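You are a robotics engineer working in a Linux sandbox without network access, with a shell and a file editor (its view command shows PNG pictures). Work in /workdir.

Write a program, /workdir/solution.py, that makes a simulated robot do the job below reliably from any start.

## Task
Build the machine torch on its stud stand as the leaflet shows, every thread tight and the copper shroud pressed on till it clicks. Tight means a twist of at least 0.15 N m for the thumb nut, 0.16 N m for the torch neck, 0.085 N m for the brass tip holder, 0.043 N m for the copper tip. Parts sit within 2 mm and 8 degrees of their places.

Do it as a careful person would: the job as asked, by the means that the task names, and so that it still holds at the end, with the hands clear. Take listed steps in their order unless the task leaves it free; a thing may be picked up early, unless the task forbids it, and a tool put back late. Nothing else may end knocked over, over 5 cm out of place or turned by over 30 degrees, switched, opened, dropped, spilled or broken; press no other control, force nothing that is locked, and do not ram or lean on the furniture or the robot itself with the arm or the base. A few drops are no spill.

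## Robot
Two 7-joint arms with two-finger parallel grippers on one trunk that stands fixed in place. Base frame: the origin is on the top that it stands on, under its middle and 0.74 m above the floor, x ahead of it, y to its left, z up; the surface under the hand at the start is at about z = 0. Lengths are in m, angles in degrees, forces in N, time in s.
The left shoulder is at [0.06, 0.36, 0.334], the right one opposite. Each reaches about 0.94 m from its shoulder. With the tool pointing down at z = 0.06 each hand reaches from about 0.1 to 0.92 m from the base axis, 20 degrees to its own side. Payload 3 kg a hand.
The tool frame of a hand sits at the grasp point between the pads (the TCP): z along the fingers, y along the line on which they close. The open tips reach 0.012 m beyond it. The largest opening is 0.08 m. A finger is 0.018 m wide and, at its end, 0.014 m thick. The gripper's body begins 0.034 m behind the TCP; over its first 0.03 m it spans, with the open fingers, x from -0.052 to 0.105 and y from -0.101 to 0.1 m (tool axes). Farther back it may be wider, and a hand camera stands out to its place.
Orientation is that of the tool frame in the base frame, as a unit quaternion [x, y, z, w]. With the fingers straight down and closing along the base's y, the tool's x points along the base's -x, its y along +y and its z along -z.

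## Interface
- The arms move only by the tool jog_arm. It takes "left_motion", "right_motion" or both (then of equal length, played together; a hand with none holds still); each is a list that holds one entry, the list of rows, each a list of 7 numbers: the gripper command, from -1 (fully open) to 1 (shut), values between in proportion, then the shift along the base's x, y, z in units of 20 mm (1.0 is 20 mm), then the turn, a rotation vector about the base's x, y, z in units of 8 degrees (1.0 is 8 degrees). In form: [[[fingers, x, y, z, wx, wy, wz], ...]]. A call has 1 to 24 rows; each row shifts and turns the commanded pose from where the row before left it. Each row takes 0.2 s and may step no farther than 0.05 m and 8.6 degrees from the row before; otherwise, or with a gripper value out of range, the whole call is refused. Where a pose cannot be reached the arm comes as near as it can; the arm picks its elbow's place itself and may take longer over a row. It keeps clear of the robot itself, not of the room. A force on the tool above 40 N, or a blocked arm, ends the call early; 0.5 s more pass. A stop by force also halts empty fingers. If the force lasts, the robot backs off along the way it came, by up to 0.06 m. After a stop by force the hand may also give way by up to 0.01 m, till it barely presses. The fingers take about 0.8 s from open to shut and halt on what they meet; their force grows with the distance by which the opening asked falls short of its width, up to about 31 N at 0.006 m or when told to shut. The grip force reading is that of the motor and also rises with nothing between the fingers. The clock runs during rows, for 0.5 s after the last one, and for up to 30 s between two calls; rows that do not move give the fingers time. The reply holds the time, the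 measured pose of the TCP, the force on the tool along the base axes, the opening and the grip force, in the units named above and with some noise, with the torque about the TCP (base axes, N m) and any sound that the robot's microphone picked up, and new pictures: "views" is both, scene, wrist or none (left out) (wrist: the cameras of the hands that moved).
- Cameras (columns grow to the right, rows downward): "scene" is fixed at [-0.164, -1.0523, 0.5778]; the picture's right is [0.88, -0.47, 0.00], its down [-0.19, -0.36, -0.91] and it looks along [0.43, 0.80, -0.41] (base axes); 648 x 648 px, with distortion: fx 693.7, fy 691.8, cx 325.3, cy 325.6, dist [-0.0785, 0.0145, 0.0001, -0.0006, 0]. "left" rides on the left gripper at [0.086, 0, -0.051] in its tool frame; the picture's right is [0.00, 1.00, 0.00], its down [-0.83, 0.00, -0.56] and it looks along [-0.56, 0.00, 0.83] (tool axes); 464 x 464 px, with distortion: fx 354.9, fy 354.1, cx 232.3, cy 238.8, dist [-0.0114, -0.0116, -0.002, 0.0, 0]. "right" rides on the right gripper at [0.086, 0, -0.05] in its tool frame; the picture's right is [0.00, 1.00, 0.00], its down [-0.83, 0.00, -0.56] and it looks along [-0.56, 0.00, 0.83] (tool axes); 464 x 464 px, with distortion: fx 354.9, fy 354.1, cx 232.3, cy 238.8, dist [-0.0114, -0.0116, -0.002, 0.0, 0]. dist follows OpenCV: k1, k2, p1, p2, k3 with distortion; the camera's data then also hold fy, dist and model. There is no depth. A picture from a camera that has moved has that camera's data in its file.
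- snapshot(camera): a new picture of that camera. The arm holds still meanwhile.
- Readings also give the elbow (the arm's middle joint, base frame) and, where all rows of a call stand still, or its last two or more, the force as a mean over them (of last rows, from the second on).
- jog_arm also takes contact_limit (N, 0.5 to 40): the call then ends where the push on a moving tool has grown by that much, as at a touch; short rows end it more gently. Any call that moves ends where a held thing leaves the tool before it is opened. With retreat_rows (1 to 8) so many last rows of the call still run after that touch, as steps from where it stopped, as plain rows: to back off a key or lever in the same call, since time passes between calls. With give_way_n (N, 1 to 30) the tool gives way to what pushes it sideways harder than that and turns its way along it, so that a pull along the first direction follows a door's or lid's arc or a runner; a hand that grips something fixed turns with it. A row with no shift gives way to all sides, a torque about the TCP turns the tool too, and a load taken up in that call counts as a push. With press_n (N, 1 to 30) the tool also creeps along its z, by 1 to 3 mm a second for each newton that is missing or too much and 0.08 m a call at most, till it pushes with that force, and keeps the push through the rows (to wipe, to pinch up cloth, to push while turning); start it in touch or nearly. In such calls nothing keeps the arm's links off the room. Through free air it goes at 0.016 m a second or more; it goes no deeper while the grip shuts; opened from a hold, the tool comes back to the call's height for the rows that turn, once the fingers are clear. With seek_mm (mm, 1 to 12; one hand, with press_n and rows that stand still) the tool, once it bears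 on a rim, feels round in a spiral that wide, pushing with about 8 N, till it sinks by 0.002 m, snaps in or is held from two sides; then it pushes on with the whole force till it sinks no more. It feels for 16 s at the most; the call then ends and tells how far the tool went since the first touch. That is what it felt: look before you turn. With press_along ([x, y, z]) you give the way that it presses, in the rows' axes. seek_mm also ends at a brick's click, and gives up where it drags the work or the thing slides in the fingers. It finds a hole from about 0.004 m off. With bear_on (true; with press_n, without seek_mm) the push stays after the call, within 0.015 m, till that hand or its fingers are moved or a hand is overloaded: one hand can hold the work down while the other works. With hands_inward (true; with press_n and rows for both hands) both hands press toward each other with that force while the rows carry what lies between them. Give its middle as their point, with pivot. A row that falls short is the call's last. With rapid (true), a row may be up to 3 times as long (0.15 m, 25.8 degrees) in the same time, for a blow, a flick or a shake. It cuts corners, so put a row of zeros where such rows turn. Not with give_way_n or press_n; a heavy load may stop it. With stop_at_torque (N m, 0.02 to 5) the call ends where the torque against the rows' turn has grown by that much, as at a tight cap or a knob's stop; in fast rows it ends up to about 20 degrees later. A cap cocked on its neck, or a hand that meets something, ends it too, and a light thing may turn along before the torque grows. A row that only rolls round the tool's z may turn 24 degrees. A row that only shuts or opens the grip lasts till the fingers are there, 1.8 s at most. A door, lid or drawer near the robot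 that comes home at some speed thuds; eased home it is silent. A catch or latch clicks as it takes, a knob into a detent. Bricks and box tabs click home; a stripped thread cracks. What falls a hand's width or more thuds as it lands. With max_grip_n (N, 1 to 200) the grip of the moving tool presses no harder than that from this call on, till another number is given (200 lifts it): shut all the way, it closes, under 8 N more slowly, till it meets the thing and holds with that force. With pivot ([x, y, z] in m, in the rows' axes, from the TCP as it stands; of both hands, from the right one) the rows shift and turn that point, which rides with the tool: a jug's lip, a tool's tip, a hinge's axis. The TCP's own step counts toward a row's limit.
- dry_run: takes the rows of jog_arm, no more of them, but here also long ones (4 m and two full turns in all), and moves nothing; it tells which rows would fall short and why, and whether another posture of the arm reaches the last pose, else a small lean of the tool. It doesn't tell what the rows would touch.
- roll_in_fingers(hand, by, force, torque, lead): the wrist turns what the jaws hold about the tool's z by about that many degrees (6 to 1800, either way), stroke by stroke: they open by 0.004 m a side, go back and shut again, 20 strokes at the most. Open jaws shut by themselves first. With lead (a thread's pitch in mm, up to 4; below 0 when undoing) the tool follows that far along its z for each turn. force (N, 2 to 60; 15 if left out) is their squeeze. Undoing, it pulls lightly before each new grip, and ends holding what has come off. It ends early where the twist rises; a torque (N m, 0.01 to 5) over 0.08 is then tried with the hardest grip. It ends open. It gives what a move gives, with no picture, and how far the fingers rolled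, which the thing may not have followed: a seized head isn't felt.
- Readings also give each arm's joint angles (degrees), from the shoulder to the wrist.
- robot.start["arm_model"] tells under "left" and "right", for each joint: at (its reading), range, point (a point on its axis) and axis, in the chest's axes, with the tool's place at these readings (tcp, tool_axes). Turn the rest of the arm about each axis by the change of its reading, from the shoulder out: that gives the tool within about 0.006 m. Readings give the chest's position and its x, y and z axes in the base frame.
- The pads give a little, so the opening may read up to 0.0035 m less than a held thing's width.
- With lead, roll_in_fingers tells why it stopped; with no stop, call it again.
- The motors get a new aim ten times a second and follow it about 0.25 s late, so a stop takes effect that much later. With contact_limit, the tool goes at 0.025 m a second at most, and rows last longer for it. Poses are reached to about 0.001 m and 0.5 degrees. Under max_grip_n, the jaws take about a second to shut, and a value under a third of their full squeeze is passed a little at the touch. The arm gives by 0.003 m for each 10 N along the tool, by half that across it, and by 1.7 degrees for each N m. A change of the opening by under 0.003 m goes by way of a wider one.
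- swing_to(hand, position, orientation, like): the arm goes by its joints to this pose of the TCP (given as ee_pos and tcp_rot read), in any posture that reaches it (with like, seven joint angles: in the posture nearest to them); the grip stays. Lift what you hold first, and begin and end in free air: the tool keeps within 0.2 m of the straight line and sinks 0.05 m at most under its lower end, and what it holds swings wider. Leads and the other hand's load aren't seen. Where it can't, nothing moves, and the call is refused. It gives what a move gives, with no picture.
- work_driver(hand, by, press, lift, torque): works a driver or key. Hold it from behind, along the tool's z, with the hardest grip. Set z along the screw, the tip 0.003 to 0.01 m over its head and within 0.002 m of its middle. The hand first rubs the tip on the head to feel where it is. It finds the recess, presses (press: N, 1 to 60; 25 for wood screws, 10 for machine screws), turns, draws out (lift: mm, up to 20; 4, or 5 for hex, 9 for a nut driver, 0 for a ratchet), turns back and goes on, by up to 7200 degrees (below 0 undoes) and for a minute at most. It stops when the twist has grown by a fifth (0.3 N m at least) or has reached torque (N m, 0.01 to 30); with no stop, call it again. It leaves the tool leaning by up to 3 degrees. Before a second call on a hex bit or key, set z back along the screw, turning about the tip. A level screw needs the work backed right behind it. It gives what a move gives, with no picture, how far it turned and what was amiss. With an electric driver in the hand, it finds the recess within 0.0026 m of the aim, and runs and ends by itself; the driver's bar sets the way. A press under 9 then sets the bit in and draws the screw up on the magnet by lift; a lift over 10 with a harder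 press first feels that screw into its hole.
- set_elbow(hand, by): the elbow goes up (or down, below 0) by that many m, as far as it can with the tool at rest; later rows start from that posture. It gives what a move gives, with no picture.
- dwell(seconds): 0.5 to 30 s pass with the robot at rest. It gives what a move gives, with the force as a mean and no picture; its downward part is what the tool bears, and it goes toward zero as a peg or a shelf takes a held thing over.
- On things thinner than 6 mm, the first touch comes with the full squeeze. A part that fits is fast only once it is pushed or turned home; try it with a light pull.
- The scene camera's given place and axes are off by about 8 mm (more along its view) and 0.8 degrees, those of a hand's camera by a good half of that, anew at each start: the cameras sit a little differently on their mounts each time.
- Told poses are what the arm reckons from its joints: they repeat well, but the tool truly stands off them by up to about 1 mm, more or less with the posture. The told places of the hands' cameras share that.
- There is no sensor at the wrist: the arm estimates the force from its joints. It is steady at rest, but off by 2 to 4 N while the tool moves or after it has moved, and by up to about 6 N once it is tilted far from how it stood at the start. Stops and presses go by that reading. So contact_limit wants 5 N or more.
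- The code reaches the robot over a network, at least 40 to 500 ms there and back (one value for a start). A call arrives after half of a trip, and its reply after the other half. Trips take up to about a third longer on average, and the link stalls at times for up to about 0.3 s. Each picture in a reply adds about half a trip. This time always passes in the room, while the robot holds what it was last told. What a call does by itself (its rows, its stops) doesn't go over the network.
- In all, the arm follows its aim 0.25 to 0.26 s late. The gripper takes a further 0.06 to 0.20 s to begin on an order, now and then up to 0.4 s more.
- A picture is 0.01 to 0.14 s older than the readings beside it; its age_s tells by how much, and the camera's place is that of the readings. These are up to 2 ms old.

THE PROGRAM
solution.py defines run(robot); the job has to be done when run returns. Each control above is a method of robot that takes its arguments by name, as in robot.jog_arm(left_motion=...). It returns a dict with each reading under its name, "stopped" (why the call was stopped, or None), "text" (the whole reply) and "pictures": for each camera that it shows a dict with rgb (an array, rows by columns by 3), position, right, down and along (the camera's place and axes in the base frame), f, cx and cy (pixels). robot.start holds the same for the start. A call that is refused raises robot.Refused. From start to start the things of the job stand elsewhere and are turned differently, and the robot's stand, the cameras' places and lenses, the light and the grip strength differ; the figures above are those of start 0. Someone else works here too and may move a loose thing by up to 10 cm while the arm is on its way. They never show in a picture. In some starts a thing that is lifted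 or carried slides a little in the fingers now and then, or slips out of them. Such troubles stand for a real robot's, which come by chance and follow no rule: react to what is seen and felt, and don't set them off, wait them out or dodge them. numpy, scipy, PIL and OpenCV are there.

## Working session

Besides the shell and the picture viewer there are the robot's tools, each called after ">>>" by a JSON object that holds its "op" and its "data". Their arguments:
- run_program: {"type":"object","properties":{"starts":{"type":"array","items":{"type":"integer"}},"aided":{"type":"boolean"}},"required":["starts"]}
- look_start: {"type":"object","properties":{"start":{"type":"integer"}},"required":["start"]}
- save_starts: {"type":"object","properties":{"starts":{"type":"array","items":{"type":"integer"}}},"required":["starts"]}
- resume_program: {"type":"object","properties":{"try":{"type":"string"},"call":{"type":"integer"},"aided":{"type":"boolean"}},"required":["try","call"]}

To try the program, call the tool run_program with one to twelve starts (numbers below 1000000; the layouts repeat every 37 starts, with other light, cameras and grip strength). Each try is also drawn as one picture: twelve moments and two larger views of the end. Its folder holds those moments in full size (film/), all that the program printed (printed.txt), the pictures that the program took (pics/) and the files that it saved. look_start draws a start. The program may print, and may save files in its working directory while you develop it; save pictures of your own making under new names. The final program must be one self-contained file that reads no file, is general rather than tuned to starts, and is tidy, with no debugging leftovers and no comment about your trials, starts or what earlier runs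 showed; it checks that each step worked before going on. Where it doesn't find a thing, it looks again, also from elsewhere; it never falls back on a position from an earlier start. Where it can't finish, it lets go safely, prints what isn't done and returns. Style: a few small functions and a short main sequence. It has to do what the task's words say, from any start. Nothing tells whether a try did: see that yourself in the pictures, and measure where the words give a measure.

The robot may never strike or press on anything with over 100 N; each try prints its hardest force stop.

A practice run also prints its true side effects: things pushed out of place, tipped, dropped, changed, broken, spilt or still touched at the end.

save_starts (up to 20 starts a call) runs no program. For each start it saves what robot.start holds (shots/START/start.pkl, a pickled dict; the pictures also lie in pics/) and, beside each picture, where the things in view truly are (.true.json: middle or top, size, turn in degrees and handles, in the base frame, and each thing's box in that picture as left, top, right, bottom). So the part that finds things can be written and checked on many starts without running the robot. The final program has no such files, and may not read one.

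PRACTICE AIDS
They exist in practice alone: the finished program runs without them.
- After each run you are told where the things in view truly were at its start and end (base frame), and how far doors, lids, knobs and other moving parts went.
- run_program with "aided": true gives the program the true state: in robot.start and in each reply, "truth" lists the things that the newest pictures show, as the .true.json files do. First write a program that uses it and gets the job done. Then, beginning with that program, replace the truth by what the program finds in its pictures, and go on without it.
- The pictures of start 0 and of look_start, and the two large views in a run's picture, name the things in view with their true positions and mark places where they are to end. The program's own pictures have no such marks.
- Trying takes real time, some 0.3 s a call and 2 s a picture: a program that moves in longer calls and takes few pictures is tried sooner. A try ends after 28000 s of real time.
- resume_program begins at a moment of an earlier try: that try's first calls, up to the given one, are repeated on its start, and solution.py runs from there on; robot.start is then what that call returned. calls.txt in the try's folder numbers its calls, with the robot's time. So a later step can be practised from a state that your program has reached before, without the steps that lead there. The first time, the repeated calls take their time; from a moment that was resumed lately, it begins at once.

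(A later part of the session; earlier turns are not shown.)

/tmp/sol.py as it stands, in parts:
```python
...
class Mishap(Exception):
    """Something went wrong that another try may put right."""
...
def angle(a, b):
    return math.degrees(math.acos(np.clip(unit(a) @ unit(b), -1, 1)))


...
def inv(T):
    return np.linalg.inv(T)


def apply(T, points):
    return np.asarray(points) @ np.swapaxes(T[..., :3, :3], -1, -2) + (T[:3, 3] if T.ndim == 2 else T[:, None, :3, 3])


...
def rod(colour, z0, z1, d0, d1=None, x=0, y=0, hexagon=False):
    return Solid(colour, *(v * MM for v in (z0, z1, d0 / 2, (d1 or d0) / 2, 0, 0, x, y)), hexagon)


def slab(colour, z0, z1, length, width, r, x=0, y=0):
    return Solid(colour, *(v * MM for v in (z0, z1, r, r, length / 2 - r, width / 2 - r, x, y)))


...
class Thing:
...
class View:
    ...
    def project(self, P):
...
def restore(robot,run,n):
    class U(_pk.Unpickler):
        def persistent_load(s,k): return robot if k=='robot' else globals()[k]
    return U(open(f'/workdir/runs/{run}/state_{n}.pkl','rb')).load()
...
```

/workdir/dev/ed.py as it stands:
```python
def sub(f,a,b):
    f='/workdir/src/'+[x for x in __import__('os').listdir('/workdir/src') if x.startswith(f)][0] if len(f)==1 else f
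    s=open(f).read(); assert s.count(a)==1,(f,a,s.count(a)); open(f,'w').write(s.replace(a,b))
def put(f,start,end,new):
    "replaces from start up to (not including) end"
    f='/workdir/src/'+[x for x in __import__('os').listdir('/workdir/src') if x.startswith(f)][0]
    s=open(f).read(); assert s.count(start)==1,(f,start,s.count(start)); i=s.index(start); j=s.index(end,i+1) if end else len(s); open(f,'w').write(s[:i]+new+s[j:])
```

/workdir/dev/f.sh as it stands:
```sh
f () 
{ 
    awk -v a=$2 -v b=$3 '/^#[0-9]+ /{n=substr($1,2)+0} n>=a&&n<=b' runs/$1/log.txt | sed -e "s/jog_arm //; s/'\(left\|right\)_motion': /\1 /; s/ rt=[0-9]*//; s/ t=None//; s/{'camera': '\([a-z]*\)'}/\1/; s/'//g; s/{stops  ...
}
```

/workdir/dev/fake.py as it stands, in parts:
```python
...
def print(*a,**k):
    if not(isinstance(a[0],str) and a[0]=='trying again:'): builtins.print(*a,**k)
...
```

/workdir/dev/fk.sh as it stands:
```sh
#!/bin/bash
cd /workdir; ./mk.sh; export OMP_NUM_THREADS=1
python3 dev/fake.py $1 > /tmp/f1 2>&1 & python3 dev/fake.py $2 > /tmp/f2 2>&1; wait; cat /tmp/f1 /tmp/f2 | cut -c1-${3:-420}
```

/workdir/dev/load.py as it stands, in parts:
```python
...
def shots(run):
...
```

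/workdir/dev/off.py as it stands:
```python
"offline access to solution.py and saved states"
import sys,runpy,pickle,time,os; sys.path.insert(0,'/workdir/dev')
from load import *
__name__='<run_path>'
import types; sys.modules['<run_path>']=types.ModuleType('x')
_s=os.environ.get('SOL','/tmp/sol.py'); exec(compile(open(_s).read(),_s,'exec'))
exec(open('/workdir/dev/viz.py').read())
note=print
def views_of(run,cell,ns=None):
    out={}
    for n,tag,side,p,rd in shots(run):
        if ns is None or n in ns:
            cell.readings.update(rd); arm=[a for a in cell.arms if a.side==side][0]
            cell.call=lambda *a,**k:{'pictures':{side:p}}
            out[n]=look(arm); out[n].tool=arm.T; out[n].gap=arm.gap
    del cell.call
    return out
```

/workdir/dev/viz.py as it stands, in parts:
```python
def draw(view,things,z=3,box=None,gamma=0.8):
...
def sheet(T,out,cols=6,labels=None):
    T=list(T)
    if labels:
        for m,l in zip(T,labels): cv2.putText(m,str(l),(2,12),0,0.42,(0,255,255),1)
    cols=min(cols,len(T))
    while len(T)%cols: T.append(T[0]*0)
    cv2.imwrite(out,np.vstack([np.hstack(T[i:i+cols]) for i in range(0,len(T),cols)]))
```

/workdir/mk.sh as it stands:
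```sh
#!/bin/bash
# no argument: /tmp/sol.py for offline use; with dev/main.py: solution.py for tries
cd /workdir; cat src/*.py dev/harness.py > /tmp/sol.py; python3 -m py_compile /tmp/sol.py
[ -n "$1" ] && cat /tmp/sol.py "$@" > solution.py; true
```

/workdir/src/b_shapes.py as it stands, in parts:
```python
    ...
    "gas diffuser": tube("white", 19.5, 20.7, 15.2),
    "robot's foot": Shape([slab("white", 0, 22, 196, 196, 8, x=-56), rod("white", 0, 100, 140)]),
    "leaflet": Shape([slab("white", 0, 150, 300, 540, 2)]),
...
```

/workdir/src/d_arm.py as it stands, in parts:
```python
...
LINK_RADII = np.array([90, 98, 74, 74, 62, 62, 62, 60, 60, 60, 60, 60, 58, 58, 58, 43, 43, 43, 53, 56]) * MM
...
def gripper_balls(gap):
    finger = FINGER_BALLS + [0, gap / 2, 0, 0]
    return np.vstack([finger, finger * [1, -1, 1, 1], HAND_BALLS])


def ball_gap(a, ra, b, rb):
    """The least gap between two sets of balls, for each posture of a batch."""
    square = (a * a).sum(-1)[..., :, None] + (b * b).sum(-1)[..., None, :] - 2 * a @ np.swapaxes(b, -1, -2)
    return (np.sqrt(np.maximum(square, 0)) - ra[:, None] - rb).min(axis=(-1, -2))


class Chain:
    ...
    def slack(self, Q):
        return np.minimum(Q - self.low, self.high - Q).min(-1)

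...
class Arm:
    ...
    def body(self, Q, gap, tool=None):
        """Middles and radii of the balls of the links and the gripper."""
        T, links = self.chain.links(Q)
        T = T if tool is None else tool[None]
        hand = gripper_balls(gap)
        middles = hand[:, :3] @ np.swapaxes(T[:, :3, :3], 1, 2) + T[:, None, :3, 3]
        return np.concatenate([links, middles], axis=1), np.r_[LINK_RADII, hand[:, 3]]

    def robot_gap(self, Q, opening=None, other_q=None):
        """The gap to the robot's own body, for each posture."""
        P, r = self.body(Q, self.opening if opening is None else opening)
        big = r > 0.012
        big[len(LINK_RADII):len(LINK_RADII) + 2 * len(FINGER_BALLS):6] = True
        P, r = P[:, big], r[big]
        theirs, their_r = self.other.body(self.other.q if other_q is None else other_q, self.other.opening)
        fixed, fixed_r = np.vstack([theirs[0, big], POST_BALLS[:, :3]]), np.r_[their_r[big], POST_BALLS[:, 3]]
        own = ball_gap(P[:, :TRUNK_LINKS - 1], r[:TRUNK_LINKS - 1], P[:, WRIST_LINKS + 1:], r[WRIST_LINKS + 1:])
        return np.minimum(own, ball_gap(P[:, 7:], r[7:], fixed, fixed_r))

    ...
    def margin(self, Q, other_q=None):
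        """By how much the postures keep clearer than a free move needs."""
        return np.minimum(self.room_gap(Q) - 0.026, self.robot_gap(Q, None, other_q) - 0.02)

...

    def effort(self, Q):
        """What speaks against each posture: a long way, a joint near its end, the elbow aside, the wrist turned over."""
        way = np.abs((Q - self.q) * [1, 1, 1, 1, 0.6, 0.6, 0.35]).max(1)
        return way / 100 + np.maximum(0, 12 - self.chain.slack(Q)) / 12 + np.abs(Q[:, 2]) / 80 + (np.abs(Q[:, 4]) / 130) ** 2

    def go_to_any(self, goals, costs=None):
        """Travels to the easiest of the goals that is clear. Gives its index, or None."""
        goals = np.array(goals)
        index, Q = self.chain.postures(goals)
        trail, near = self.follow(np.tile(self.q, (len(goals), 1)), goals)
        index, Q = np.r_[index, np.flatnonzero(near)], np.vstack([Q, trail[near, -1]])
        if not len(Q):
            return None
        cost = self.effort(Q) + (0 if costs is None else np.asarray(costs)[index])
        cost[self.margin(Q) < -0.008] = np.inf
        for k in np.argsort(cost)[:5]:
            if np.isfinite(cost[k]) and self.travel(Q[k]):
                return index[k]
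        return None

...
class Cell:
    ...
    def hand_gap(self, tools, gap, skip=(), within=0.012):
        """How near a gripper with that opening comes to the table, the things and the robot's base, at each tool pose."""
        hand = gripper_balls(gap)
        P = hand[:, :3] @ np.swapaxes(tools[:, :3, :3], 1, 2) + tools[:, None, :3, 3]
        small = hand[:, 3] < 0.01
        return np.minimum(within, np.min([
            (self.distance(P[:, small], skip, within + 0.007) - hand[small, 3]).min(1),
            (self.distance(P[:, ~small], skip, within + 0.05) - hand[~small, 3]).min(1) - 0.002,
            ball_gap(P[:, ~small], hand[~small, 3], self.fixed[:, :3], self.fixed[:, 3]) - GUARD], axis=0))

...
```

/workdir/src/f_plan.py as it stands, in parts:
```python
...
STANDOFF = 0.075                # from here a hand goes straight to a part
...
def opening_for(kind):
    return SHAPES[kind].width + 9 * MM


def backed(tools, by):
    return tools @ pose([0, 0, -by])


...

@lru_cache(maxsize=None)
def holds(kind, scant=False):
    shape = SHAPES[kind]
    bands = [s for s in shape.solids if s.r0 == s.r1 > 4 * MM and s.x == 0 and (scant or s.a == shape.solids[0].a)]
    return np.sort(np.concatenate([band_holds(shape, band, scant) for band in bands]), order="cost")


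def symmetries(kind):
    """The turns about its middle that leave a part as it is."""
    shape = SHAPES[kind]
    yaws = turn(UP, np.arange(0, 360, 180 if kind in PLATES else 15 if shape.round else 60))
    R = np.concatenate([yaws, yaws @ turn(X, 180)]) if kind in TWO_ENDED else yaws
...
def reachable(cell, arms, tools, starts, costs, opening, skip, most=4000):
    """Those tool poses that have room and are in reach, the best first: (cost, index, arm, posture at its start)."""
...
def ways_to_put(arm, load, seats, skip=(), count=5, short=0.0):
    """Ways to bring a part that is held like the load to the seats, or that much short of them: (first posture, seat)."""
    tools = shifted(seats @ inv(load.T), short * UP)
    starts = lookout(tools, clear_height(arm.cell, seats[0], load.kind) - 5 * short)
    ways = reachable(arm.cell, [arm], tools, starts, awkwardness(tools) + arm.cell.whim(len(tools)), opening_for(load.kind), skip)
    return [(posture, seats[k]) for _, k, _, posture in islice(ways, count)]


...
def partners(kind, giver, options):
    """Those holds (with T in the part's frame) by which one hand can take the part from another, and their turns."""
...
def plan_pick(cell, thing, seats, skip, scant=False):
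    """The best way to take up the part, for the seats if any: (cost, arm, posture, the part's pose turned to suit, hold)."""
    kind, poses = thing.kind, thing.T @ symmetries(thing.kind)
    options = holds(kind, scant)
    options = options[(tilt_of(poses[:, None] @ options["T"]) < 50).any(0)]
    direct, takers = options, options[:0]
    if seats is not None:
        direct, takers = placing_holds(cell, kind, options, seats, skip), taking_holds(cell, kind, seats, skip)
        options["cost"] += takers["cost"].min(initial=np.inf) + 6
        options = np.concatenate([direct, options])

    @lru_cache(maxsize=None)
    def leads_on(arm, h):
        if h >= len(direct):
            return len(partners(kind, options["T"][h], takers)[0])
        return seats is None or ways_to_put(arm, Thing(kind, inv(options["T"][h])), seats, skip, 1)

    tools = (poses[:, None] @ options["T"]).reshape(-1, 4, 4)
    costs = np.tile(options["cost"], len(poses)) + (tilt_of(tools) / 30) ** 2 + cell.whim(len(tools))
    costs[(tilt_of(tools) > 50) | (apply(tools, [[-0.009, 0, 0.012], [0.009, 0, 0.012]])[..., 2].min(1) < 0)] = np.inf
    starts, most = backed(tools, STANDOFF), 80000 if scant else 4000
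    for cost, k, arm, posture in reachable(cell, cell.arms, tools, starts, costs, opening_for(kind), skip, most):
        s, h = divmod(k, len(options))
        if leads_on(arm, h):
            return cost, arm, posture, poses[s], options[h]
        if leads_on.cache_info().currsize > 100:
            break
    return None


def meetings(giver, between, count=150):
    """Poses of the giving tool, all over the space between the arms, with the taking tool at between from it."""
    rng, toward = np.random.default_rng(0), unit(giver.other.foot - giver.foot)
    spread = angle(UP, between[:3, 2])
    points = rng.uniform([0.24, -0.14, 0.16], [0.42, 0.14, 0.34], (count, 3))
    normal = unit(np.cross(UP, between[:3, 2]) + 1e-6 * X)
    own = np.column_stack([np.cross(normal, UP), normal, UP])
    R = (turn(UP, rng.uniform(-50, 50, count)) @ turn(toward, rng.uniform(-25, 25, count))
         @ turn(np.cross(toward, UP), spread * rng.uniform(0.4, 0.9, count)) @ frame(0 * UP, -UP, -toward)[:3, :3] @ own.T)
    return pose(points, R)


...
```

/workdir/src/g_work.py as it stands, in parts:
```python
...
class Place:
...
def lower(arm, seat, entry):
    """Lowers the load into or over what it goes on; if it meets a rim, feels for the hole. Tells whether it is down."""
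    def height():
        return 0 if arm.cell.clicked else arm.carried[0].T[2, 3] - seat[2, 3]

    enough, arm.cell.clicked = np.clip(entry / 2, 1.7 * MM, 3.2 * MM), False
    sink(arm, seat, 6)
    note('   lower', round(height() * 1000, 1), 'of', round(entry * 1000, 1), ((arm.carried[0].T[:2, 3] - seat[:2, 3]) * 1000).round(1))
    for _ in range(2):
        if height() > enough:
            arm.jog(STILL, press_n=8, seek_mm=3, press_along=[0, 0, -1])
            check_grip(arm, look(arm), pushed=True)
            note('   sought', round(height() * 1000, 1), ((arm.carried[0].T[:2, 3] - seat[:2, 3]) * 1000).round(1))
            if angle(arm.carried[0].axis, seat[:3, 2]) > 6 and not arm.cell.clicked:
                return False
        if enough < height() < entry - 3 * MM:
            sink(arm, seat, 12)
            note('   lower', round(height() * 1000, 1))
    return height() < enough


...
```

```bash
cd /workdir; cat > /tmp/e.py <<'E'
exec(open('/workdir/dev/ed.py').read())
sub('b','''rod("white", 0, 100, 140)])''','''slab("white", 0, 100, 228, 164, 70, x=-40)])''')
# guard model
sub('d','''        P, r = self.body(Q, self.opening if opening is None else opening)
        big = r > 0.012
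''','''        P, r = self.body(Q, self.opening if opening is None else opening)
        big = r > 0.012
''')
E
python3 /tmp/e.py; cat dev/refus.py | head -60; grep -ah "REFUSED" runs/029_*/log.txt | sed 's/.*REFUSED//' | cut -c1-160 | sort | uniq -c | sort -rn | head; grep -ah "blocked\|clear of\|out of reach" runs/029_*/log.txt | cut -c1-330 | head -20
```

```text
exec(open('/workdir/dev/off.py').read())
import glob
rows=[]
def pair(arm,q):
    P,r=arm.body(q,arm.gap); P=P[0]; th,tr=arm.other.body(arm.other.q,arm.other.gap); out=[]
    for name,a,F,fr in (('own',16,P[:9],r[:9]),('other',7,th[0],tr),('post',7,POST_BALLS[:,:3],POST_BALLS[:,3])):
        d=np.linalg.norm(P[a:,None]-F[None],axis=2)-r[a:,None]-fr; i,j=np.unravel_index(d.argmin(),d.shape); out.append((round(d[i,j]*1000),name,int(i+a) if i+a<20 else int(i+a-len(r)),int(j)))
    return min(out)
for run in sorted(os.path.basename(r) for r in glob.glob('/workdir/runs/02[678]_*')):
    C={c[3]:c for c in calls(run)}
    states=sorted(int(f.split('_')[-1][:-4]) for f in glob.glob(f'/workdir/runs/{run}/state_*.pkl'))
    cell=None; n=0; rd={}
    seen=set()
    for l in open(f'/workdir/runs/{run}/log.txt'):
        m=re.match(r'#(\d+|-) .*?swing_to (left|right)\[(.*?)\]',l)
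        if m and cell is not None:
            arm=cell.arms[m.group(2)=='right']; goal=np.array([float(v) for v in m.group(3).split(',')])
            ref=m.group(1)=='-'
            key=(m.group(2),tuple(goal[:6]//3),tuple(arm.q[:6]//3))
            if key not in seen:
                seen.add(key)
                arm.opening=arm.gap; arm.other.opening=arm.other.gap
                Q=np.linspace(arm.q,goal,12)
                P,r=arm.body(Q,arm.gap)
                d=cell.distance(P[:,TRUNK_LINKS:],(),0.15)-r[TRUNK_LINKS:]
                nl=len(LINK_RADII)-TRUNK_LINKS
                T=arm.chain.forward(Q)[0]
                rows.append(dict(run=run,n=n,ref=ref,side=arm.side,goal=goal,q=arm.q,link=d[:,:nl].min(1),hand=d[:,nl:].min(1),rob=arm.robot_gap(Q),z=T[:,2,3],p=T[:,:3,3],slack=arm.chain.slack(Q),force=float(arm.reading('grasp_force')),pair=pair(arm,goal),head='head pan, tilt' in rd))
        m=re.match(r'#(\d+) ',l)
        if m:
            n=int(m.group(1)); rd.update({k:v for k,v in C[n][2].items() if k!='pictures'})
            if cell is not None: cell.readings.update(rd)
        if l.startswith('CHECKPOINT'):
            cell=restore(None,run,int(l.split()[-1]))[0]
pickle.dump(rows,open('/tmp/refus.pkl','wb'))
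     94  it found no way there; nothing moved
#199 t=375.8 rt=471 jog_arm {'left_motion': '2x[0.06, -0.205, -0.275, -1.12, 0.063, -0.148, 0.004]'} p=[0.1731, -0.2764, 0.1313] F=[1.2, -1.4, -0.6] M=[0.01, 0.23, -0.11] g=0.0372 0.1N  {'left hand out of reach, approached as far as the arm can': "row 1 (row 1: the arm would meet the robot's body; short by 0.004 m and 0.0 degree
#205 t=388.0 rt=480 jog_arm {'left_motion': '1x[0.06, -0.108, -0.275, -0.51, 0.003, -0.008, -0.006]'} p=[0.1715, -0.2741, 0.1207] F=[1.5, 0.2, 0.1] M=[-0.03, 0.18, -0.15] g=0.0372 0.1N  {'left hand out of reach, approached as far as the arm can': "row 1 (row 1: the arm would meet the robot's body; short by 0.007 m and 0.0 degree
#206 t=389.1 rt=481 jog_arm {'left_motion': '1x[0.06, -0.191, -0.462, -0.804, 0.009, -0.0, -0.0]'} p=[0.1711, -0.275, 0.1198] F=[1.8, -0.1, -0.1] M=[-0.07, 0.23, -0.36] g=0.0372 0.1N  {'left hand out of reach, approached as far as the arm can': "row 1 (row 1: the arm would meet the robot's body; short by 0.018 m and 0.0 degrees)
#207 t=390.7 rt=483 jog_arm {'left_motion': '1x[0.06, -0.001, -0.031, -0.464, 0.029, -0.051, -0.004]'} p=[0.171, -0.275, 0.1188] F=[1.1, -0.6, -0.2] M=[0.01, 0.15, -0.13] g=0.0372 0.0N  {'left hand out of reach, approached as far as the arm can': "row 1 (row 1: the arm would meet the robot's body; short by 0.008 m and 0.0 degree
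#208 t=392.2 rt=484 jog_arm {'left_motion': '1x[0.06, -0.03, -0.11, -0.703, 0.04, -0.063, 0.001]'} p=[0.1709, -0.275, 0.119] F=[0.9, -0.7, -0.3] M=[-0.01, 0.19, -0.12] g=0.0372 0.0N  {'left hand out of reach, approached as far as the arm can': "row 1 (row 1: the arm would meet the robot's body; short by 0.014 m and 1.0 degrees)"
#209 t=394.0 rt=486 jog_arm {'left_motion': '1x[0.06, 0.011, -0.038, -0.499, 0.023, -0.055, 0.001]'} p=[0.1709, -0.275, 0.1189] F=[1.2, -0.7, -0.3] M=[0.06, 0.19, -0.14] g=0.0372 0.1N  {'left hand out of reach, approached as far as the arm can': "row 1 (row 1: the arm would meet the robot's body; short by 0.01 m and 0.0 degrees)
#210 t=395.5 rt=487 jog_arm {'left_motion': '1x[0.06, -0.017, -0.101, -0.806, 0.04, -0.072, 0.007]'} p=[0.1709, -0.275, 0.1189] F=[1.1, -0.9, -0.1] M=[0.06, 0.19, -0.13] g=0.0372 0.1N  {'left hand out of reach, approached as far as the arm can': "row 1 (row 1: the arm would meet the robot's body; short by 0.016 m and 1.0 degrees
#215 t=407.6 rt=496 jog_arm {'left_motion': '1x[0.06, -0.112, -0.266, -0.512, 0.011, 0.001, -0.003]'} p=[0.1714, -0.275, 0.1215] F=[1.6, -1.5, 0.0] M=[0.0, 0.2, -0.18] g=0.0372 0.1N  {'left hand out of reach, approached as far as the arm can': "row 1 (row 1: the arm would meet the robot's body; short by 0.007 m and 0.0 degrees)"
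#216 t=408.8 rt=497 jog_arm {'left_motion': '1x[0.06, -0.186, -0.417, -0.844, 0.028, -0.016, -0.037]'} p=[0.1713, -0.2749, 0.1214] F=[1.7, -1.6, -0.3] M=[0.05, 0.22, -0.17] g=0.0372 0.1N  {'left hand out of reach, approached as far as the arm can': "row 1 (row 1: the arm would meet the robot's body; short by 0.019 m and 0.0 degr
#368 t=699.2 rt=788 jog_arm {'left_motion': '1x[0.06, -0.118, -0.271, -0.524, 0.002, 0.001, 0.003]'} p=[0.1731, -0.2574, 0.1064] F=[1.0, 0.1, 0.1] M=[-0.08, 0.12, -0.07] g=0.0374 0.1N  {'left hand out of reach, approached as far as the arm can': "row 1 (row 1: the arm would meet the robot's body; short by 0.012 m and 0.0 degrees
#369 t=701.0 rt=789 jog_arm {'left_motion': '1x[0.06, -0.092, -0.164, -0.277, -0.003, -0.009, 0.001]'} p=[0.1731, -0.2574, 0.1064] F=[1.0, 0.0, 0.4] M=[-0.04, 0.11, -0.03] g=0.0374 0.0N  {'left hand out of reach, approached as far as the arm can': "row 1 (row 1: the arm would meet the robot's body; short by 0.007 m and 0.0 degre
#370 t=702.4 rt=791 jog_arm {'left_motion': '1x[0.06, -0.159, -0.305, -0.58, -0.005, -0.008, 0.003]'} p=[0.1731, -0.2574, 0.1064] F=[1.1, 0.2, 0.3] M=[-0.06, 0.19, -0.06] g=0.0374 0.0N  {'left hand out of reach, approached as far as the arm can': "row 1 (row 1: the arm would meet the robot's body; short by 0.013 m and 0.0 degree
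#376 t=716.1 rt=799 jog_arm {'left_motion': '4x[0.06, -0.499, -0.327, -1.317, 0.07, -0.093, -0.056]'} p=[0.2021, -0.3039, 0.1098] F=[-0.4, 2.0, 0.0] M=[0.06, -0.01, 0.1] g=0.0374 0.0N  {'left hand out of reach, approached as far as the arm can': "row 4 (row 4: the arm would meet the robot's body; short by 0.029 m and 1.0 degrees
#381 t=728.0 rt=806 jog_arm {'left_motion': '1x[0.06, -0.251, -0.521, -1.081, 0.019, -0.006, -0.003]'} p=[0.1741, -0.2586, 0.111] F=[1.3, 0.6, -1.8] M=[-0.1, 0.21, -0.04] g=0.0374 0.1N  {'left hand out of reach, approached as far as the arm can': "row 1 (row 1: the arm would meet the robot's body; short by 0.005 m and 0.0 degree
#382 t=729.1 rt=807 jog_arm {'left_motion': '2x[0.06, -0.164, -0.253, -0.715, 0.038, -0.01, 0.002]'} p=[0.1747, -0.2577, 0.111] F=[0.5, 0.0, -2.0] M=[0.03, -0.03, 0.01] g=0.0374 0.1N  {'left hand out of reach, approached as far as the arm can': "row 1 (row 1: the arm would meet the robot's body; short by 0.016 m and 0.0 degrees)
#392 t=744.9 rt=821 jog_arm {'left_motion': '1x[0.06, -0.111, -0.271, -0.509, 0.006, -0.006, -0.003]'} p=[0.1723, -0.2566, 0.1057] F=[0.0, 0.9, 0.1] M=[0.05, 0.05, 0.05] g=0.0374 0.1N  {'left hand out of reach, approached as far as the arm can': "row 1 (row 1: the arm would meet the robot's body; short by 0.012 m and 0.0 degrees
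#393 t=746.8 rt=822 jog_arm {'left_motion': '1x[0.06, -0.171, -0.149, -0.371, 0.057, 0.017, -0.037]'} p=[0.1723, -0.2566, 0.1057] F=[-0.1, 1.0, 0.1] M=[0.02, 0.02, 0.03] g=0.0374 0.0N  {'left hand out of reach, approached as far as the arm can': "row 1 (row 1: the arm would meet the robot's body; short by 0.009 m and 1.0 degrees
#394 t=748.3 rt=824 jog_arm {'left_motion': '1x[0.06, -0.258, -0.297, -0.68, 0.073, 0.021, -0.049]'} p=[0.1723, -0.2566, 0.1057] F=[0.1, 1.1, 0.0] M=[0.01, 0.08, -0.01] g=0.0374 0.1N  {'left hand out of reach, approached as far as the arm can': "row 1 (row 1: the arm would meet the robot's body; short by 0.016 m and 1.0 degrees)
#400 t=763.2 rt=835 jog_arm {'left_motion': '4x[0.06, -0.496, -0.329, -1.318, 0.069, -0.091, -0.054]'} p=[0.202, -0.304, 0.1096] F=[-1.1, 2.2, 0.0] M=[-0.13, -0.16, 0.03] g=0.0374 0.0N  {'left hand out of reach, approached as far as the arm can': "row 4 (row 4: the arm would meet the robot's body; short by 0.029 m and 1.0 degree
#405 t=775.0 rt=846 jog_arm {'left_motion': '1x[0.06, -0.245, -0.518, -1.083, 0.022, -0.007, 0.001]'} p=[0.1742, -0.258, 0.1108] F=[0.3, 1.3, 0.1] M=[-0.12, 0.14, 0.01] g=0.0374 0.1N  {'left hand out of reach, approached as far as the arm can': "row 1 (row 1: the arm would meet the robot's body; short by 0.005 m and 0.0 degrees)
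```

```bash
cd /workdir; cat > /tmp/e.py <<'E'
exec(open('/workdir/dev/ed.py').read())
sub('d','''def ball_gap(a, ra, b, rb):''','''SHY = 0.01 * (np.abs(gripper_balls(0)[:, 1]) > 0.07)   # the robot keeps the ends of a hand that much farther from itself


def ball_gap(a, ra, b, rb):''')
sub('d','''        P, r = P[:, big], r[big]
''','''        P, r = P[:, big], (r + np.r_[0 * LINK_RADII, SHY])[big]
''')
sub('d','ball_gap(P[:, ~small], hand[~small, 3], self.fixed[:, :3]','ball_gap(P[:, ~small], (hand[:, 3] + SHY)[~small], self.fixed[:, :3]')
sub('d','self.robot_gap(Q, None, other_q) - 0.02)','self.robot_gap(Q, None, other_q) - 0.024)')
put('d','    def effort(self, Q):','    def go_to_any','''    def strain(self, Q):
        """What speaks against each posture: a joint near its end, the elbow aside, the wrist turned over."""
        return np.maximum(0, 12 - self.chain.slack(Q)) / 12 + (Q[..., 2] / 60) ** 2 + (Q[..., 4] / 130) ** 2

    def effort(self, Q):
        """The strain of each posture, and the length of the way to it."""
        return self.strain(Q) + np.abs((Q - self.q) * [1, 1, 1, 1, 0.6, 0.6, 0.35]).max(1) / 100

''')
sub('d','''        cost = self.effort(Q) + (0 if costs is None else np.asarray(costs)[index])
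''','''        cost = self.effort(Q) + np.maximum(0, 0.04 - self.robot_gap(Q)) * 120 + np.asarray(costs)[index]
''')
sub('d','def go_to_any(self, goals, costs=None):','def go_to_any(self, goals, costs):')
put('f','''    @lru_cache(maxsize=None)
    def leads_on''','''    tools = (poses[:, None] @ options["T"]).reshape(-1, 4, 4)
    costs = np.tile''','''    @lru_cache(maxsize=None)
    def sequel(arm, h):
        """What speaks against the rest of the way, with that arm and hold."""
        if h >= len(direct):
            return 0 if len(partners(kind, options["T"][h], takers)[0]) else np.inf
        if seats is None:
            return 0
        ways = ways_to_put(arm, Thing(kind, inv(options["T"][h])), seats, skip, 1)
        return arm.strain(ways[0][0]) if ways else np.inf

''')
put('f','''    starts, most = backed(tools, STANDOFF), 80000''','def meetings','''    starts, most, best = backed(tools, STANDOFF), 80000 if scant else 4000, None
    for cost, k, arm, posture in reachable(cell, cell.arms, tools, starts, costs, opening_for(kind), skip, most):
        s, h = divmod(k, len(options))
        if cost + sequel(arm, h) < (best[0] if best else np.inf):
            best = cost + sequel(arm, h), arm, posture, poses[s], options[h]
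        if best and best[0] < cost + 0.8 or sequel.cache_info().currsize > (40 if best else 100):
            break
    return best


''')
sub('g','''    for _ in range(2):
        if height() > enough:
''','''    if height() > enough and "out of reach" in arm.cell.readings["text"]:
        raise Mishap(f"the {arm.side} arm does not reach down to the {arm.load.kind}'s place")
    for _ in range(2):
        if height() > enough:
''')
E
python3 /tmp/e.py; grep -n "go_to_any" src/*.py; ./mk.sh; (dev/fk.sh 0,1,4,11 10,25,27,13 700 > /tmp/fk.out 2>&1 &) ; . dev/f.sh; grep -av "^#" runs/029_start82/log.txt | cut -c1-200 | awk '/CHECKPOINT mount thumb nut/{c++} c>=1' | head -90; grep -a "THING thumb" runs/029_start82/log.txt
```

```text
src/d_arm.py:339:    def go_to_any(self, goals, costs):
src/e_eyes.py:88:            if arm.go_to_any(goals, np.arange(9) / 2) is None:
src/e_eyes.py:122:    return [] if arm.go_to_any(goals, np.abs(options) @ [0.04, 0.08, 20, 0]) is None else [look(arm)]
src/e_eyes.py:160:        while len(views) < count and (k := arm.go_to_any(goals[free], costs[free])) is not None:
CHECKPOINT mount thumb nut cpu=93 457
   refresh thumb nut True 0.41 [ 380.  -230.3   20.2] [ 0.1 -0.4  2.3] 1 <0 -0 0 t1/0>
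   refresh copper shroud False 0.4 [ 427.3 -226.3   40.3] [0.4 0.5 0.3] 0 <0 1 -1 t0/0>
   refresh thumb nut False 0.26 [ 425.8 -153.2   11.7] [ 0.5 -0.8  1.4] 89 <-0 -0 1 t89/90>
PICK thumb nut right 1.6 0.0 [ 0.   0.  14.8] 1
   home_in 0.49 0.24 [-0.1  0.2  0.2] [-0.1 -0.2  0. ] <-0 -0 0 t1/0>
   home_in 0.45 0.4 [-0.   0.6 -0.1] [ 0.3 -0.1  0. ] <0 0 0 t2/0>
   check_grip 0.47 0.6 [-0.  -0.7  0.8] [ 0.1 -0.6  0.5] 4.3  <0 1 -1 t2/1>
PUT thumb nut right [  47.  -10.   -2.  170.   -1.   20. -179.]
   check_grip 0.38 0.53 [-0.  -0.4  0.1] [-0.  -1.   0.2] 0.5  <0 0 0 t0/1>
   aim 2 0.53 [-0.  -0.7  0.6] [-0.    0.   -0.06]
   check_grip 0.41 0.58 [ 0.  -0.3  0.3] [ 0.2 -0.4  0.5] 4.8 TURNED <-1 1 0 t5/1>
   aim 3 0.53 [-0.1 -0.8  0.7] [-0.    0.   -0.11]
   lower -0.1 of 10.4 [-0.2  0.7]
   in place 0.46 [-0.3 -0.   6.7] 4.4 <-1 0 0 t4/0>
   home_in 0.7 0.68 [-0.2  1.3 -1.6] [-0.  0.  0.] <-0 1 -1 t0/0>
   home_in 0.67 0.58 [-0.2  1.5 -1.5] [-0.  0.  0.] <-1 1 -1 t0/0>
   come_down [ 79.  23. -13. 129.  10.  29.  73.] height 5.69
   stroke height 4.99 0.61 [ 76.  23. -11. 129.   9.  29.  74.] <-1 1 -1 t0/0>
   stroke height 4.68 0.61 [ 76.  23. -10. 130.   9.  28.  74.] <-1 1 -1 t0/0>
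   stroke height 3.98 0.62 [ 76.  23. -11. 129.  10.  28.  73.] <-1 1 -0 t0/0>
   stroke height 3.37 0.63 [ 78.  23. -12. 129.  10.  29.  74.] <-1 1 -1 t0/0>
   stroke height 2.55 0.63 [ 76.  23. -10. 129.   9.  28.  74.] <-1 1 -1 t0/0>
   stroke height 1.83 0.68 [ 76.  23. -11. 129.   9.  28.  73.] <-1 1 -1 t0/0>
MISHAP the left hand is held up
   in place 0.7 [-0.4  0.6  1.3] 0.3 <-1 1 -1 t0/0>
   home_in 0.76 0.71 [ 0.3 -0.1 -0.9] [-0.  -0.  -0.2] <-0 1 -1 t0/0>
   home_in 0.7 0.6 [ 0.3  0.1 -0.6] [-0.   0.  -0.2] <-0 1 -1 t0/0>
   come_down [ 76.  23. -10. 129.   8.  28.  74.] height 1.25
   stroke height 1.0 0.63 [ 75.  23.  -9. 129.   8.  28.  74.] <-0 1 -1 t0/0>
   stroke height 0.54 0.63 [ 74.  23.  -9. 129.   7.  28.  75.] <-0 1 -1 t0/0>
   stroke height -0.17 0.64 [ 74.  23.  -9. 129.   8.  28.  75.] <-0 1 -1 t0/0>
   stroke height -0.17 0.63 [ 74.  23.  -8. 129.   8.  28.  75.] <-0 1 -1 t0/0>
   stroke height -0.31 0.61 [ 74.  23.  -8. 129.   7.  27.  75.] <-0 1 -1 t0/0>
   twist stopped in row 2 (left hand): the torque grew by the amount asked; the commanded pose is now the measured one [-0.02, -0.13, 0.04]
CHECKPOINT mount thumb nut cpu=105 610
   refresh thumb nut True 0.28 [ 425.2 -148.8   10.7] [-0.6  4.3 -1. ] 90 <-1 4 -0 t90/90>
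PICK thumb nut right 4.0 90.0 [4.  0.  8.8] 0
   home_in 0.27 0.23 [-0.1  0.3 -0.6] [0.  0.  2.2] <-1 4 -1 t90/90>
   home_in 0.31 0.35 [-0.7  0.1  0.4] [-0.  -0.   2.5] <-1 4 0 t90/90>
   check_grip 0.27 0.31 [-0.  -0.2 -0. ] [ 0.2 -0.2 -0. ] -6.8  <-2 4 -0 t90/90>
PUT thumb nut right [ 80.  46.   3. 104. -43. 114. -18.]
   check_grip 0.42 0.41 [-0.   0.   0.3] [-0.5  0.1  0.6] 1.5  <0 -1 -6 t0/179>
   aim 2 0.57 [ 0.6 -0.5  0.4] [ 0.    0.   -0.22]
   check_grip 0.31 0.32 [0.9 0.3 0. ] [0.7 0.3 0.2] 4.6  <0 -0 -5 t0/179>
   aim 3 0.58 [ 0.5 -0.3  0.5] [ 0.    0.   -0.11]
   lower -2.1 of 10.4 [0.1 0.1]
   in place 0.14 [ 0.6 -0.2  6.4] 0.7 <0 0 5 t1/180>
   in place 0.19 [ 1.1 -0.5  7.8] 2.1 <1 -0 6 t2/180>
MISHAP the thumb nut is not in its place
   refresh insulator ring False 0.59 [225.  -20.7   4.1] [ 1.1 -0.6  0.5] 0 <-0 0 -1 t0/0>
   refresh copper tip False 0.53 [ 242.1 -150.2   14.5] [1.  0.5 1.6] 0 <0 1 -0 t0/0>
   refresh copper shroud False 0.66 [ 426.7 -227.2   40.2] [-0.6 -0.9 -0.1] 0 <-0 -0 -1 t0/0>
   refresh torch neck False 0.49 [ 377.6 -450.2   40.9] [ 0.4 -0.2 -0.6] 0 <1 -0 -2 t0/0>
   refresh insulator ring False 0.74 [224.1 -20.2   3.8] [-0.9  0.5 -0.3] 0 <-1 1 -1 t0/0>
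   refresh brass tip holder False 0.67 [ 175.  -247.6   11.2] [ 0.1  0.1 -0.2] 0 <-1 0 -1 t0/0>
   refresh gas diffuser False 0.32 [ 297.5 -420.4    9.8] [0.1 0.4 0. ] 90 <-1 1 -0 t90/90>
   refresh copper tip False 0.54 [ 241.3 -150.7   14.3] [-0.8 -0.6 -0.3] 0 <-1 0 -1 t0/0>
   refresh copper shroud False 0.7 [ 426.9 -227.    40.2] [ 0.2  0.2 -0. ] 0 <-0 -0 -1 t0/0>
   refresh torch neck False 0.58 [ 377.4 -450.    40.8] [-0.2  0.2 -0.1] 0 <0 -0 -2 t0/0>
   refresh insulator ring False 0.71 [223.8 -20.2   3.6] [-0.3  0.  -0.2] 0 <-1 1 -1 t0/0>
   refresh brass tip holder False 0.73 [ 175.2 -247.9   11.1] [ 0.2 -0.3 -0.1] 0 <-1 0 -1 t0/0>
   refresh gas diffuser False 0.47 [ 297.7 -420.7    9.7] [ 0.2 -0.3 -0.1] 90 <-0 0 -0 t90/90>
   refresh copper tip False 0.49 [ 241.2 -150.9   13.9] [-0.2 -0.1 -0.3] 0 <-1 0 -1 t0/0>
   refresh copper shroud False 0.69 [ 426.7 -226.7   40.3] [-0.2  0.4  0.2] 0 <-0 0 -1 t0/0>
   refresh torch neck False 0.51 [ 377.4 -450.    40.7] [ 0.   0.  -0.1] 0 <0 0 -2 t0/0>
   refresh insulator ring False 0.72 [224.  -20.    3.8] [0.2 0.1 0.2] 0 <-1 1 -1 t0/0>
   refresh brass tip holder False 0.64 [ 174.8 -247.5   11. ] [-0.4  0.5 -0.1] 0 <-1 1 -1 t0/0>
   refresh gas diffuser False 0.49 [ 297.6 -420.6    9.3] [-0.1  0.  -0.3] 90 <-0 0 -1 t90/90>
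   refresh copper tip False 0.54 [ 241.3 -150.6   13.8] [ 0.2  0.2 -0.2] 0 <-1 0 -1 t0/0>
END cpu=158
  THING thumb nut 0.6 [ 380. -230.   18.] 0 <-0 0 -2 t0/0>
  THING thumb nut 0.3 [ 302.4 -184.9   10.7] 90 <0 0 -0 t90/90>
```

```bash
cd /workdir; . dev/f.sh; f 029_start82 610 645 150 | grep -a "snapshot\|refresh\|PICK\|home_in\|check\|PUT"; cat dev/sh.py; cat dev/viz.py; cat dev/load.py
```

```text
#610 snapshot left   
#618 snapshot right   
#620 snapshot right   
   refresh thumb nut True 0.28 [ 425.2 -148.8   10.7] [-0.6  4.3 -1. ] 90 <-1 4 -0 t90/90>
PICK thumb nut right 4.0 90.0 [4.  0.  8.8] 0
#625 snapshot right   
#628 snapshot right   
   home_in 0.27 0.23 [-0.1  0.3 -0.6] [0.  0.  2.2] <-1 4 -1 t90/90>
#630 snapshot right   
   home_in 0.31 0.35 [-0.7  0.1  0.4] [-0.  -0.   2.5] <-1 4 0 t90/90>
#636 snapshot right   
   check_grip 0.27 0.31 [-0.  -0.2 -0. ] [ 0.2 -0.2 -0. ] -6.8  <-2 4 -0 t90/90>
PUT thumb nut right [ 80.  46.   3. 104. -43. 114. -18.]
#643 snapshot right   
import sys; sys.path.insert(0,'/workdir/dev')
from load import *
import cv2
run=sys.argv[1]; S=shots(run); want=[int(a) for a in sys.argv[2].split(',')] if len(sys.argv)>2 and sys.argv[2]!='all' else [s[0] for s in S]
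z=float(sys.argv[3]) if len(sys.argv)>3 else 1; cols=int(sys.argv[4]) if len(sys.argv)>4 else 3
T=[]
for n,tag,side,p,rd in S:
    if n in want:
        im=(255*(p['rgb'][:,:,::-1]/255.)**0.7).astype('uint8')
        if p['down'][2]>0: im=im[::-1,::-1]
        im=cv2.resize(im,(int(464*z),)*2,interpolation=cv2.INTER_AREA if z<1 else cv2.INTER_CUBIC); cv2.putText(im,f'{n} {side}',(3,14),0,0.5,(0,255,255),1); T.append(im)
cols=min(cols,len(T))
while len(T)%cols: T.append(T[0]*0)
cv2.imwrite('/tmp/a.png',np.vstack([np.hstack(T[i:i+cols]) for i in range(0,len(T),cols)]))
def draw(view,things,z=3,box=None,gamma=0.8):
    im=np.clip(view.rgb/view.arm.white*0.55,0,1)**gamma*255
    if box is None: box=(0,0,view.size,view.size)
    x0,y0,x1,y1=[int(v) for v in box]
    M=np.array([[z,0,-x0*z+(z-1)/2],[0,z,-y0*z+(z-1)/2]],float)
    im=np.ascontiguousarray(cv2.warpAffine(im,M,(int((x1-x0)*z),int((y1-y0)*z)),flags=cv2.INTER_CUBIC).clip(0,255).astype('uint8')[:,:,::-1])
    for t in things:
        P,xy,n=view.outline(t)[:3]
        for p in xy@M[:,:2].T+M[:,2]: cv2.circle(im,(int(p[0]*16),int(p[1]*16)),14,(0,255,0),-1,cv2.LINE_AA,4)
    return im
def crop(view,thing,px=300,others=(),half=None):
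    c=view.project(thing.middle); h=half or 1.25*math.hypot(thing.shape.radius,thing.shape.height/2)*view.focal[0]/view.depth(thing.middle)+4
    h=int(h)+1; c=c.astype(int)
    return cv2.resize(draw(view,[thing,*others],px/(2*h),(c[0]-h,c[1]-h,c[0]+h,c[1]+h)),(px,px))
def sheet(T,out,cols=6,labels=None):
    T=list(T)
    if labels:
        for m,l in zip(T,labels): cv2.putText(m,str(l),(2,12),0,0.42,(0,255,255),1)
    cols=min(cols,len(T))
    while len(T)%cols: T.append(T[0]*0)
    cv2.imwrite(out,np.vstack([np.hstack(T[i:i+cols]) for i in range(0,len(T),cols)]))
import pickle,re,numpy as np
def calls(run):
    f=open(f'/workdir/runs/{run}/calls.pkl','rb'); L=[]
    while True:
        try: L.append(pickle.load(f))
        except (EOFError,pickle.UnpicklingError): return L
def shots(run):
    "snapshots: (call number, tag line, side, picture, readings)"
    L=calls(run); tags={}; tag=''
    for l in open(f'/workdir/runs/{run}/log.txt'):
        m=re.match(r'#(\d+) ',l)
        if m: tags[int(m.group(1))]=tag
        elif not l.startswith('#'): tag=l.strip()
    rd={}; out=[]
    for n,c in enumerate(L):
        name,kw,r=c[:3]
        if len(c)>3: n=c[3]
        if isinstance(r,str): continue
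        rd={**rd,**r}
        if name=='snapshot': out.append((n,tags.get(n,''),kw['camera'],r['pictures'][kw['camera']],rd))
    return out
```

```bash
cd /workdir; cat > /tmp/t.py <<'E'
import sys,os; os.environ['NEW']='1'; sys.argv=['x','029_start82']
exec(open('/workdir/dev/off.py').read())
RUN='029_start82'
cell,_=restore(None,RUN,610)
V=views_of(RUN,cell,[618,620,625,628,630,636,643])
nut=[t for t in cell.loose if t.kind=='thumb nut'][0]
print(nut.middle,nut.axis)
T=[]
for n in (618,620,625,628,630):
    v=V[n]; c=v.project(nut.middle).astype(int); h=45
    T.append(draw(v,[],4,(c[0]-h,c[1]-h,c[0]+h,c[1]+h)))
    print(n, (v.eye-nut.middle).round(3), round(angle(v.eye-nut.middle,nut.axis)))
for n in (636,643):
    v=V[n]; c=v.project(apply(v.tool,[0,0,0.004])).astype(int); h=60
    T.append(draw(v,[],3,(c[0]-h,c[1]-h,c[0]+h,c[1]+h)))
sheet(T,'/tmp/a.png',4)
pickle.dump(0,open('/tmp/x','wb'))
E
python3 /tmp/t.py
```

```text
[ 0.4258 -0.1532  0.0117] [-0.4763  0.879   0.0213]
618 [ 0.076 -0.042  0.124] 118
620 [-0.041 -0.076  0.124] 107
625 [-0.061 -0.05   0.124] 95
628 [ 0.04  -0.067  0.123] 121
630 [ 0.043 -0.065  0.078] 133
```

View /tmp/a.png

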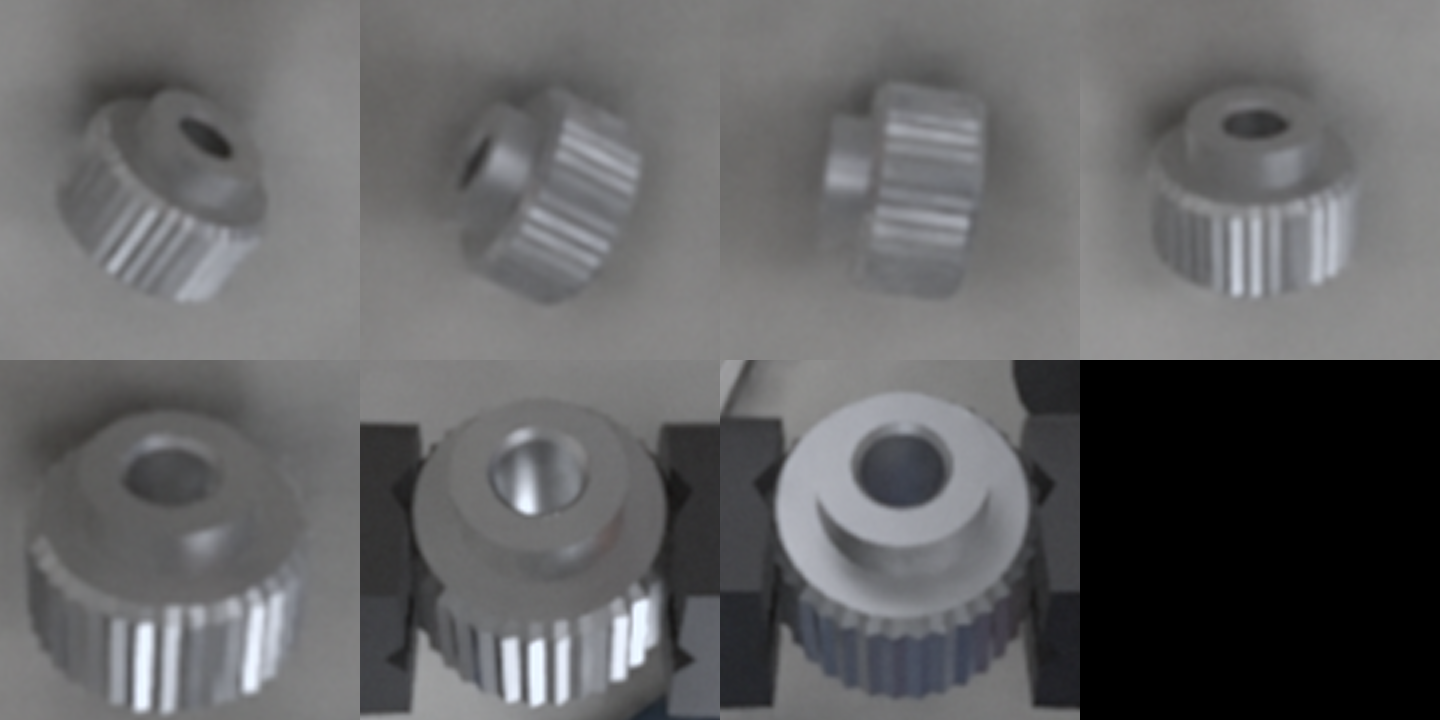

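```bash
cd /workdir; cat > /tmp/t.py <<'E'
import sys,os,glob
exec(open('/workdir/dev/off.py').read())
out=[]
for run in sorted(os.path.basename(r) for r in glob.glob('/workdir/runs/02[3-9]_*')):
    st=sorted(int(f.split('_')[-1][:-4]) for f in glob.glob(f'/workdir/runs/{run}/state_*.pkl'))
    if not st: continue
    S=shots(run); L=[]
    for n,tag,side,p,rd in S:
        for t in rd.get('truth',[]):
            if t['name']=='thumb nut':
                d=np.linalg.norm(np.array(t['centre'])-p['position'])
                if d<0.21: L.append((n,round(d,2),t['tilt'],t.get('yaw'),round(t['centre'][2]*1000)))
    odd=[l for l in L if l[2]>15]
    print(run,len(S),len(L),odd[:40])
print(t)
E
python3 /tmp/t.py | cut -c1-600; cat /tmp/fk.out
```

```text
023_start0 30 0 []
023_start1 30 0 []
023_start10 30 0 []
023_start11 30 0 []
023_start2 30 0 []
023_start3 30 0 []
023_start4 30 0 []
023_start5 30 0 []
023_start6 30 0 []
023_start7 30 0 []
023_start8 30 0 []
023_start9 30 0 []
024_start12 30 0 []
024_start13 30 0 []
024_start14 30 0 []
024_start16 30 0 []
024_start17 30 0 []
024_start19 30 0 []
024_start20 30 0 []
024_start21 30 0 []
024_start23 30 0 []
024_start26 30 0 []
024_start27 30 0 []
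024_start29 30 0 []
025_start15 30 0 []
025_start18 30 0 []
025_start22 30 0 []
025_start24 30 0 []
025_start25 30 0 []
025_start30 30 0 []
025_start31 30 0 []
025_start32 30 0 []
025_start33 30 0 []
025_start34 30 0 []
025_start35 30 0 []
025_start36 30 0 []
026_start24 70 27 []
027_start24 265 227 []
028_start39 194 89 []
028_start40 265 252 [(111, np.float64(0.18), 43, 66.0, 10), (114, np.float64(0.15), 43, 66.0, 10), (116, np.float64(0.11), 43, 66.0, 10), (122, np.float64(0.12), 43, 66.0, 10), (128, np.float64(0.2), 43, 66.0, 10), (156, np.float64(0.2), 43, 66.0, 10), (169, np.float64(0.2), 43, 66.0, 10), (221, np.float64(0.2), 43, 66.0, 10), (224, np.float64(0.16), 43, 66.0, 10), (231, np.float64(0.19), 43, 66.0, 10), (265, np.float64(0.2), 43, 66.0, 10), (286, np.float64(0.2), 43, 66.0, 10), (298, np.float64(0.16), 43, 66.0, 10), (301, np.float64(0.14), 43, 66.0, 10), (303, np.float64(0.11), 43, 66.0, 10), 
028_start42 291 269 []
028_start43 301 226 []
028_start44 394 286 []
028_start45 204 178 [(207, np.float64(0.18), 90, 177.0, 11), (212, np.float64(0.16), 90, 177.0, 11), (215, np.float64(0.12), 90, 177.0, 11), (217, np.float64(0.09), 90, 177.0, 11), (223, np.float64(0.1), 90, 177.0, 11), (228, np.float64(0.14), 90, 177.0, 11), (231, np.float64(0.12), 90, 177.0, 11), (237, np.float64(0.06), 90, 177.0, 11), (241, np.float64(0.11), 90, 177.0, 11), (288, np.float64(0.18), 90, 177.0, 11), (291, np.float64(0.13), 90, 177.0, 11), (298, np.float64(0.17), 90, 177.0, 11), (330, np.float64(0.19), 90, 177.0, 11), (375, np.float64(0.18), 90, 177.0, 11), (378, np.float64(0.1
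028_start46 44 0 []
028_start51 167 116 []
028_start53 190 86 []
028_start54 48 0 []
028_start70 130 13 [(474, np.float64(0.16), 180, 82.0, 8), (476, np.float64(0.17), 90, 111.0, 11), (476, np.float64(0.16), 180, 82.0, 8), (481, np.float64(0.16), 180, 82.0, 8), (484, np.float64(0.17), 90, 111.0, 11), (484, np.float64(0.16), 180, 82.0, 8), (486, np.float64(0.14), 90, 111.0, 11), (486, np.float64(0.12), 180, 82.0, 8), (492, np.float64(0.15), 90, 111.0, 11), (492, np.float64(0.1), 179, 81.0, 53), (508, np.float64(0.1), 40, 148.0, 281), (511, np.float64(0.16), 40, 148.0, 281), (514, np.float64(0.15), 40, 148.0, 281)]
028_start71 138 41 [(171, np.float64(0.2), 33, 87.0, 10), (179, np.float64(0.19), 33, 87.0, 10), (214, np.float64(0.2), 33, 87.0, 10), (222, np.float64(0.2), 33, 87.0, 10), (256, np.float64(0.18), 33, 87.0, 10), (263, np.float64(0.21), 33, 87.0, 10), (302, np.float64(0.2), 33, 87.0, 10), (305, np.float64(0.16), 33, 87.0, 10), (308, np.float64(0.11), 33, 87.0, 10), (315, np.float64(0.15), 33, 87.0, 10), (317, np.float64(0.17), 33, 87.0, 10), (319, np.float64(0.2), 33, 87.0, 10), (321, np.float64(0.14), 33, 87.0, 10), (323, np.float64(0.17), 33, 87.0, 10), (328, np.float64(0.15), 33, 87.0, 10), 
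029_start37 383 290 []
029_start48 62 9 []
029_start76 291 216 []
029_start82 208 110 [(98, np.float64(0.16), 90, 177.0, 11), (102, np.float64(0.16), 90, 177.0, 11), (109, np.float64(0.16), 90, 177.0, 11), (112, np.float64(0.16), 90, 177.0, 11), (114, np.float64(0.12), 90, 177.0, 11), (120, np.float64(0.11), 90, 177.0, 61), (169, np.float64(0.2), 90, -150.0, 11), (188, np.float64(0.2), 90, -150.0, 11), (190, np.float64(0.18), 90, -150.0, 11), (195, np.float64(0.21), 90, -150.0, 11), (198, np.float64(0.14), 90, -150.0, 11), (200, np.float64(0.11), 90, -150.0, 11), (206, np.float64(0.12), 90, -150.0, 11), (218, np.float64(0.2), 90, -150.0, 11), (226, np.float6
{'name': 'blue plate board', 'centre': [0.342, 0.169, 0.013], 'size': [0.262, 0.235, 0.025], 'yaw': -90.0, 'tilt': 0, 'foot_top_z': [0.0, 0.025]}
```

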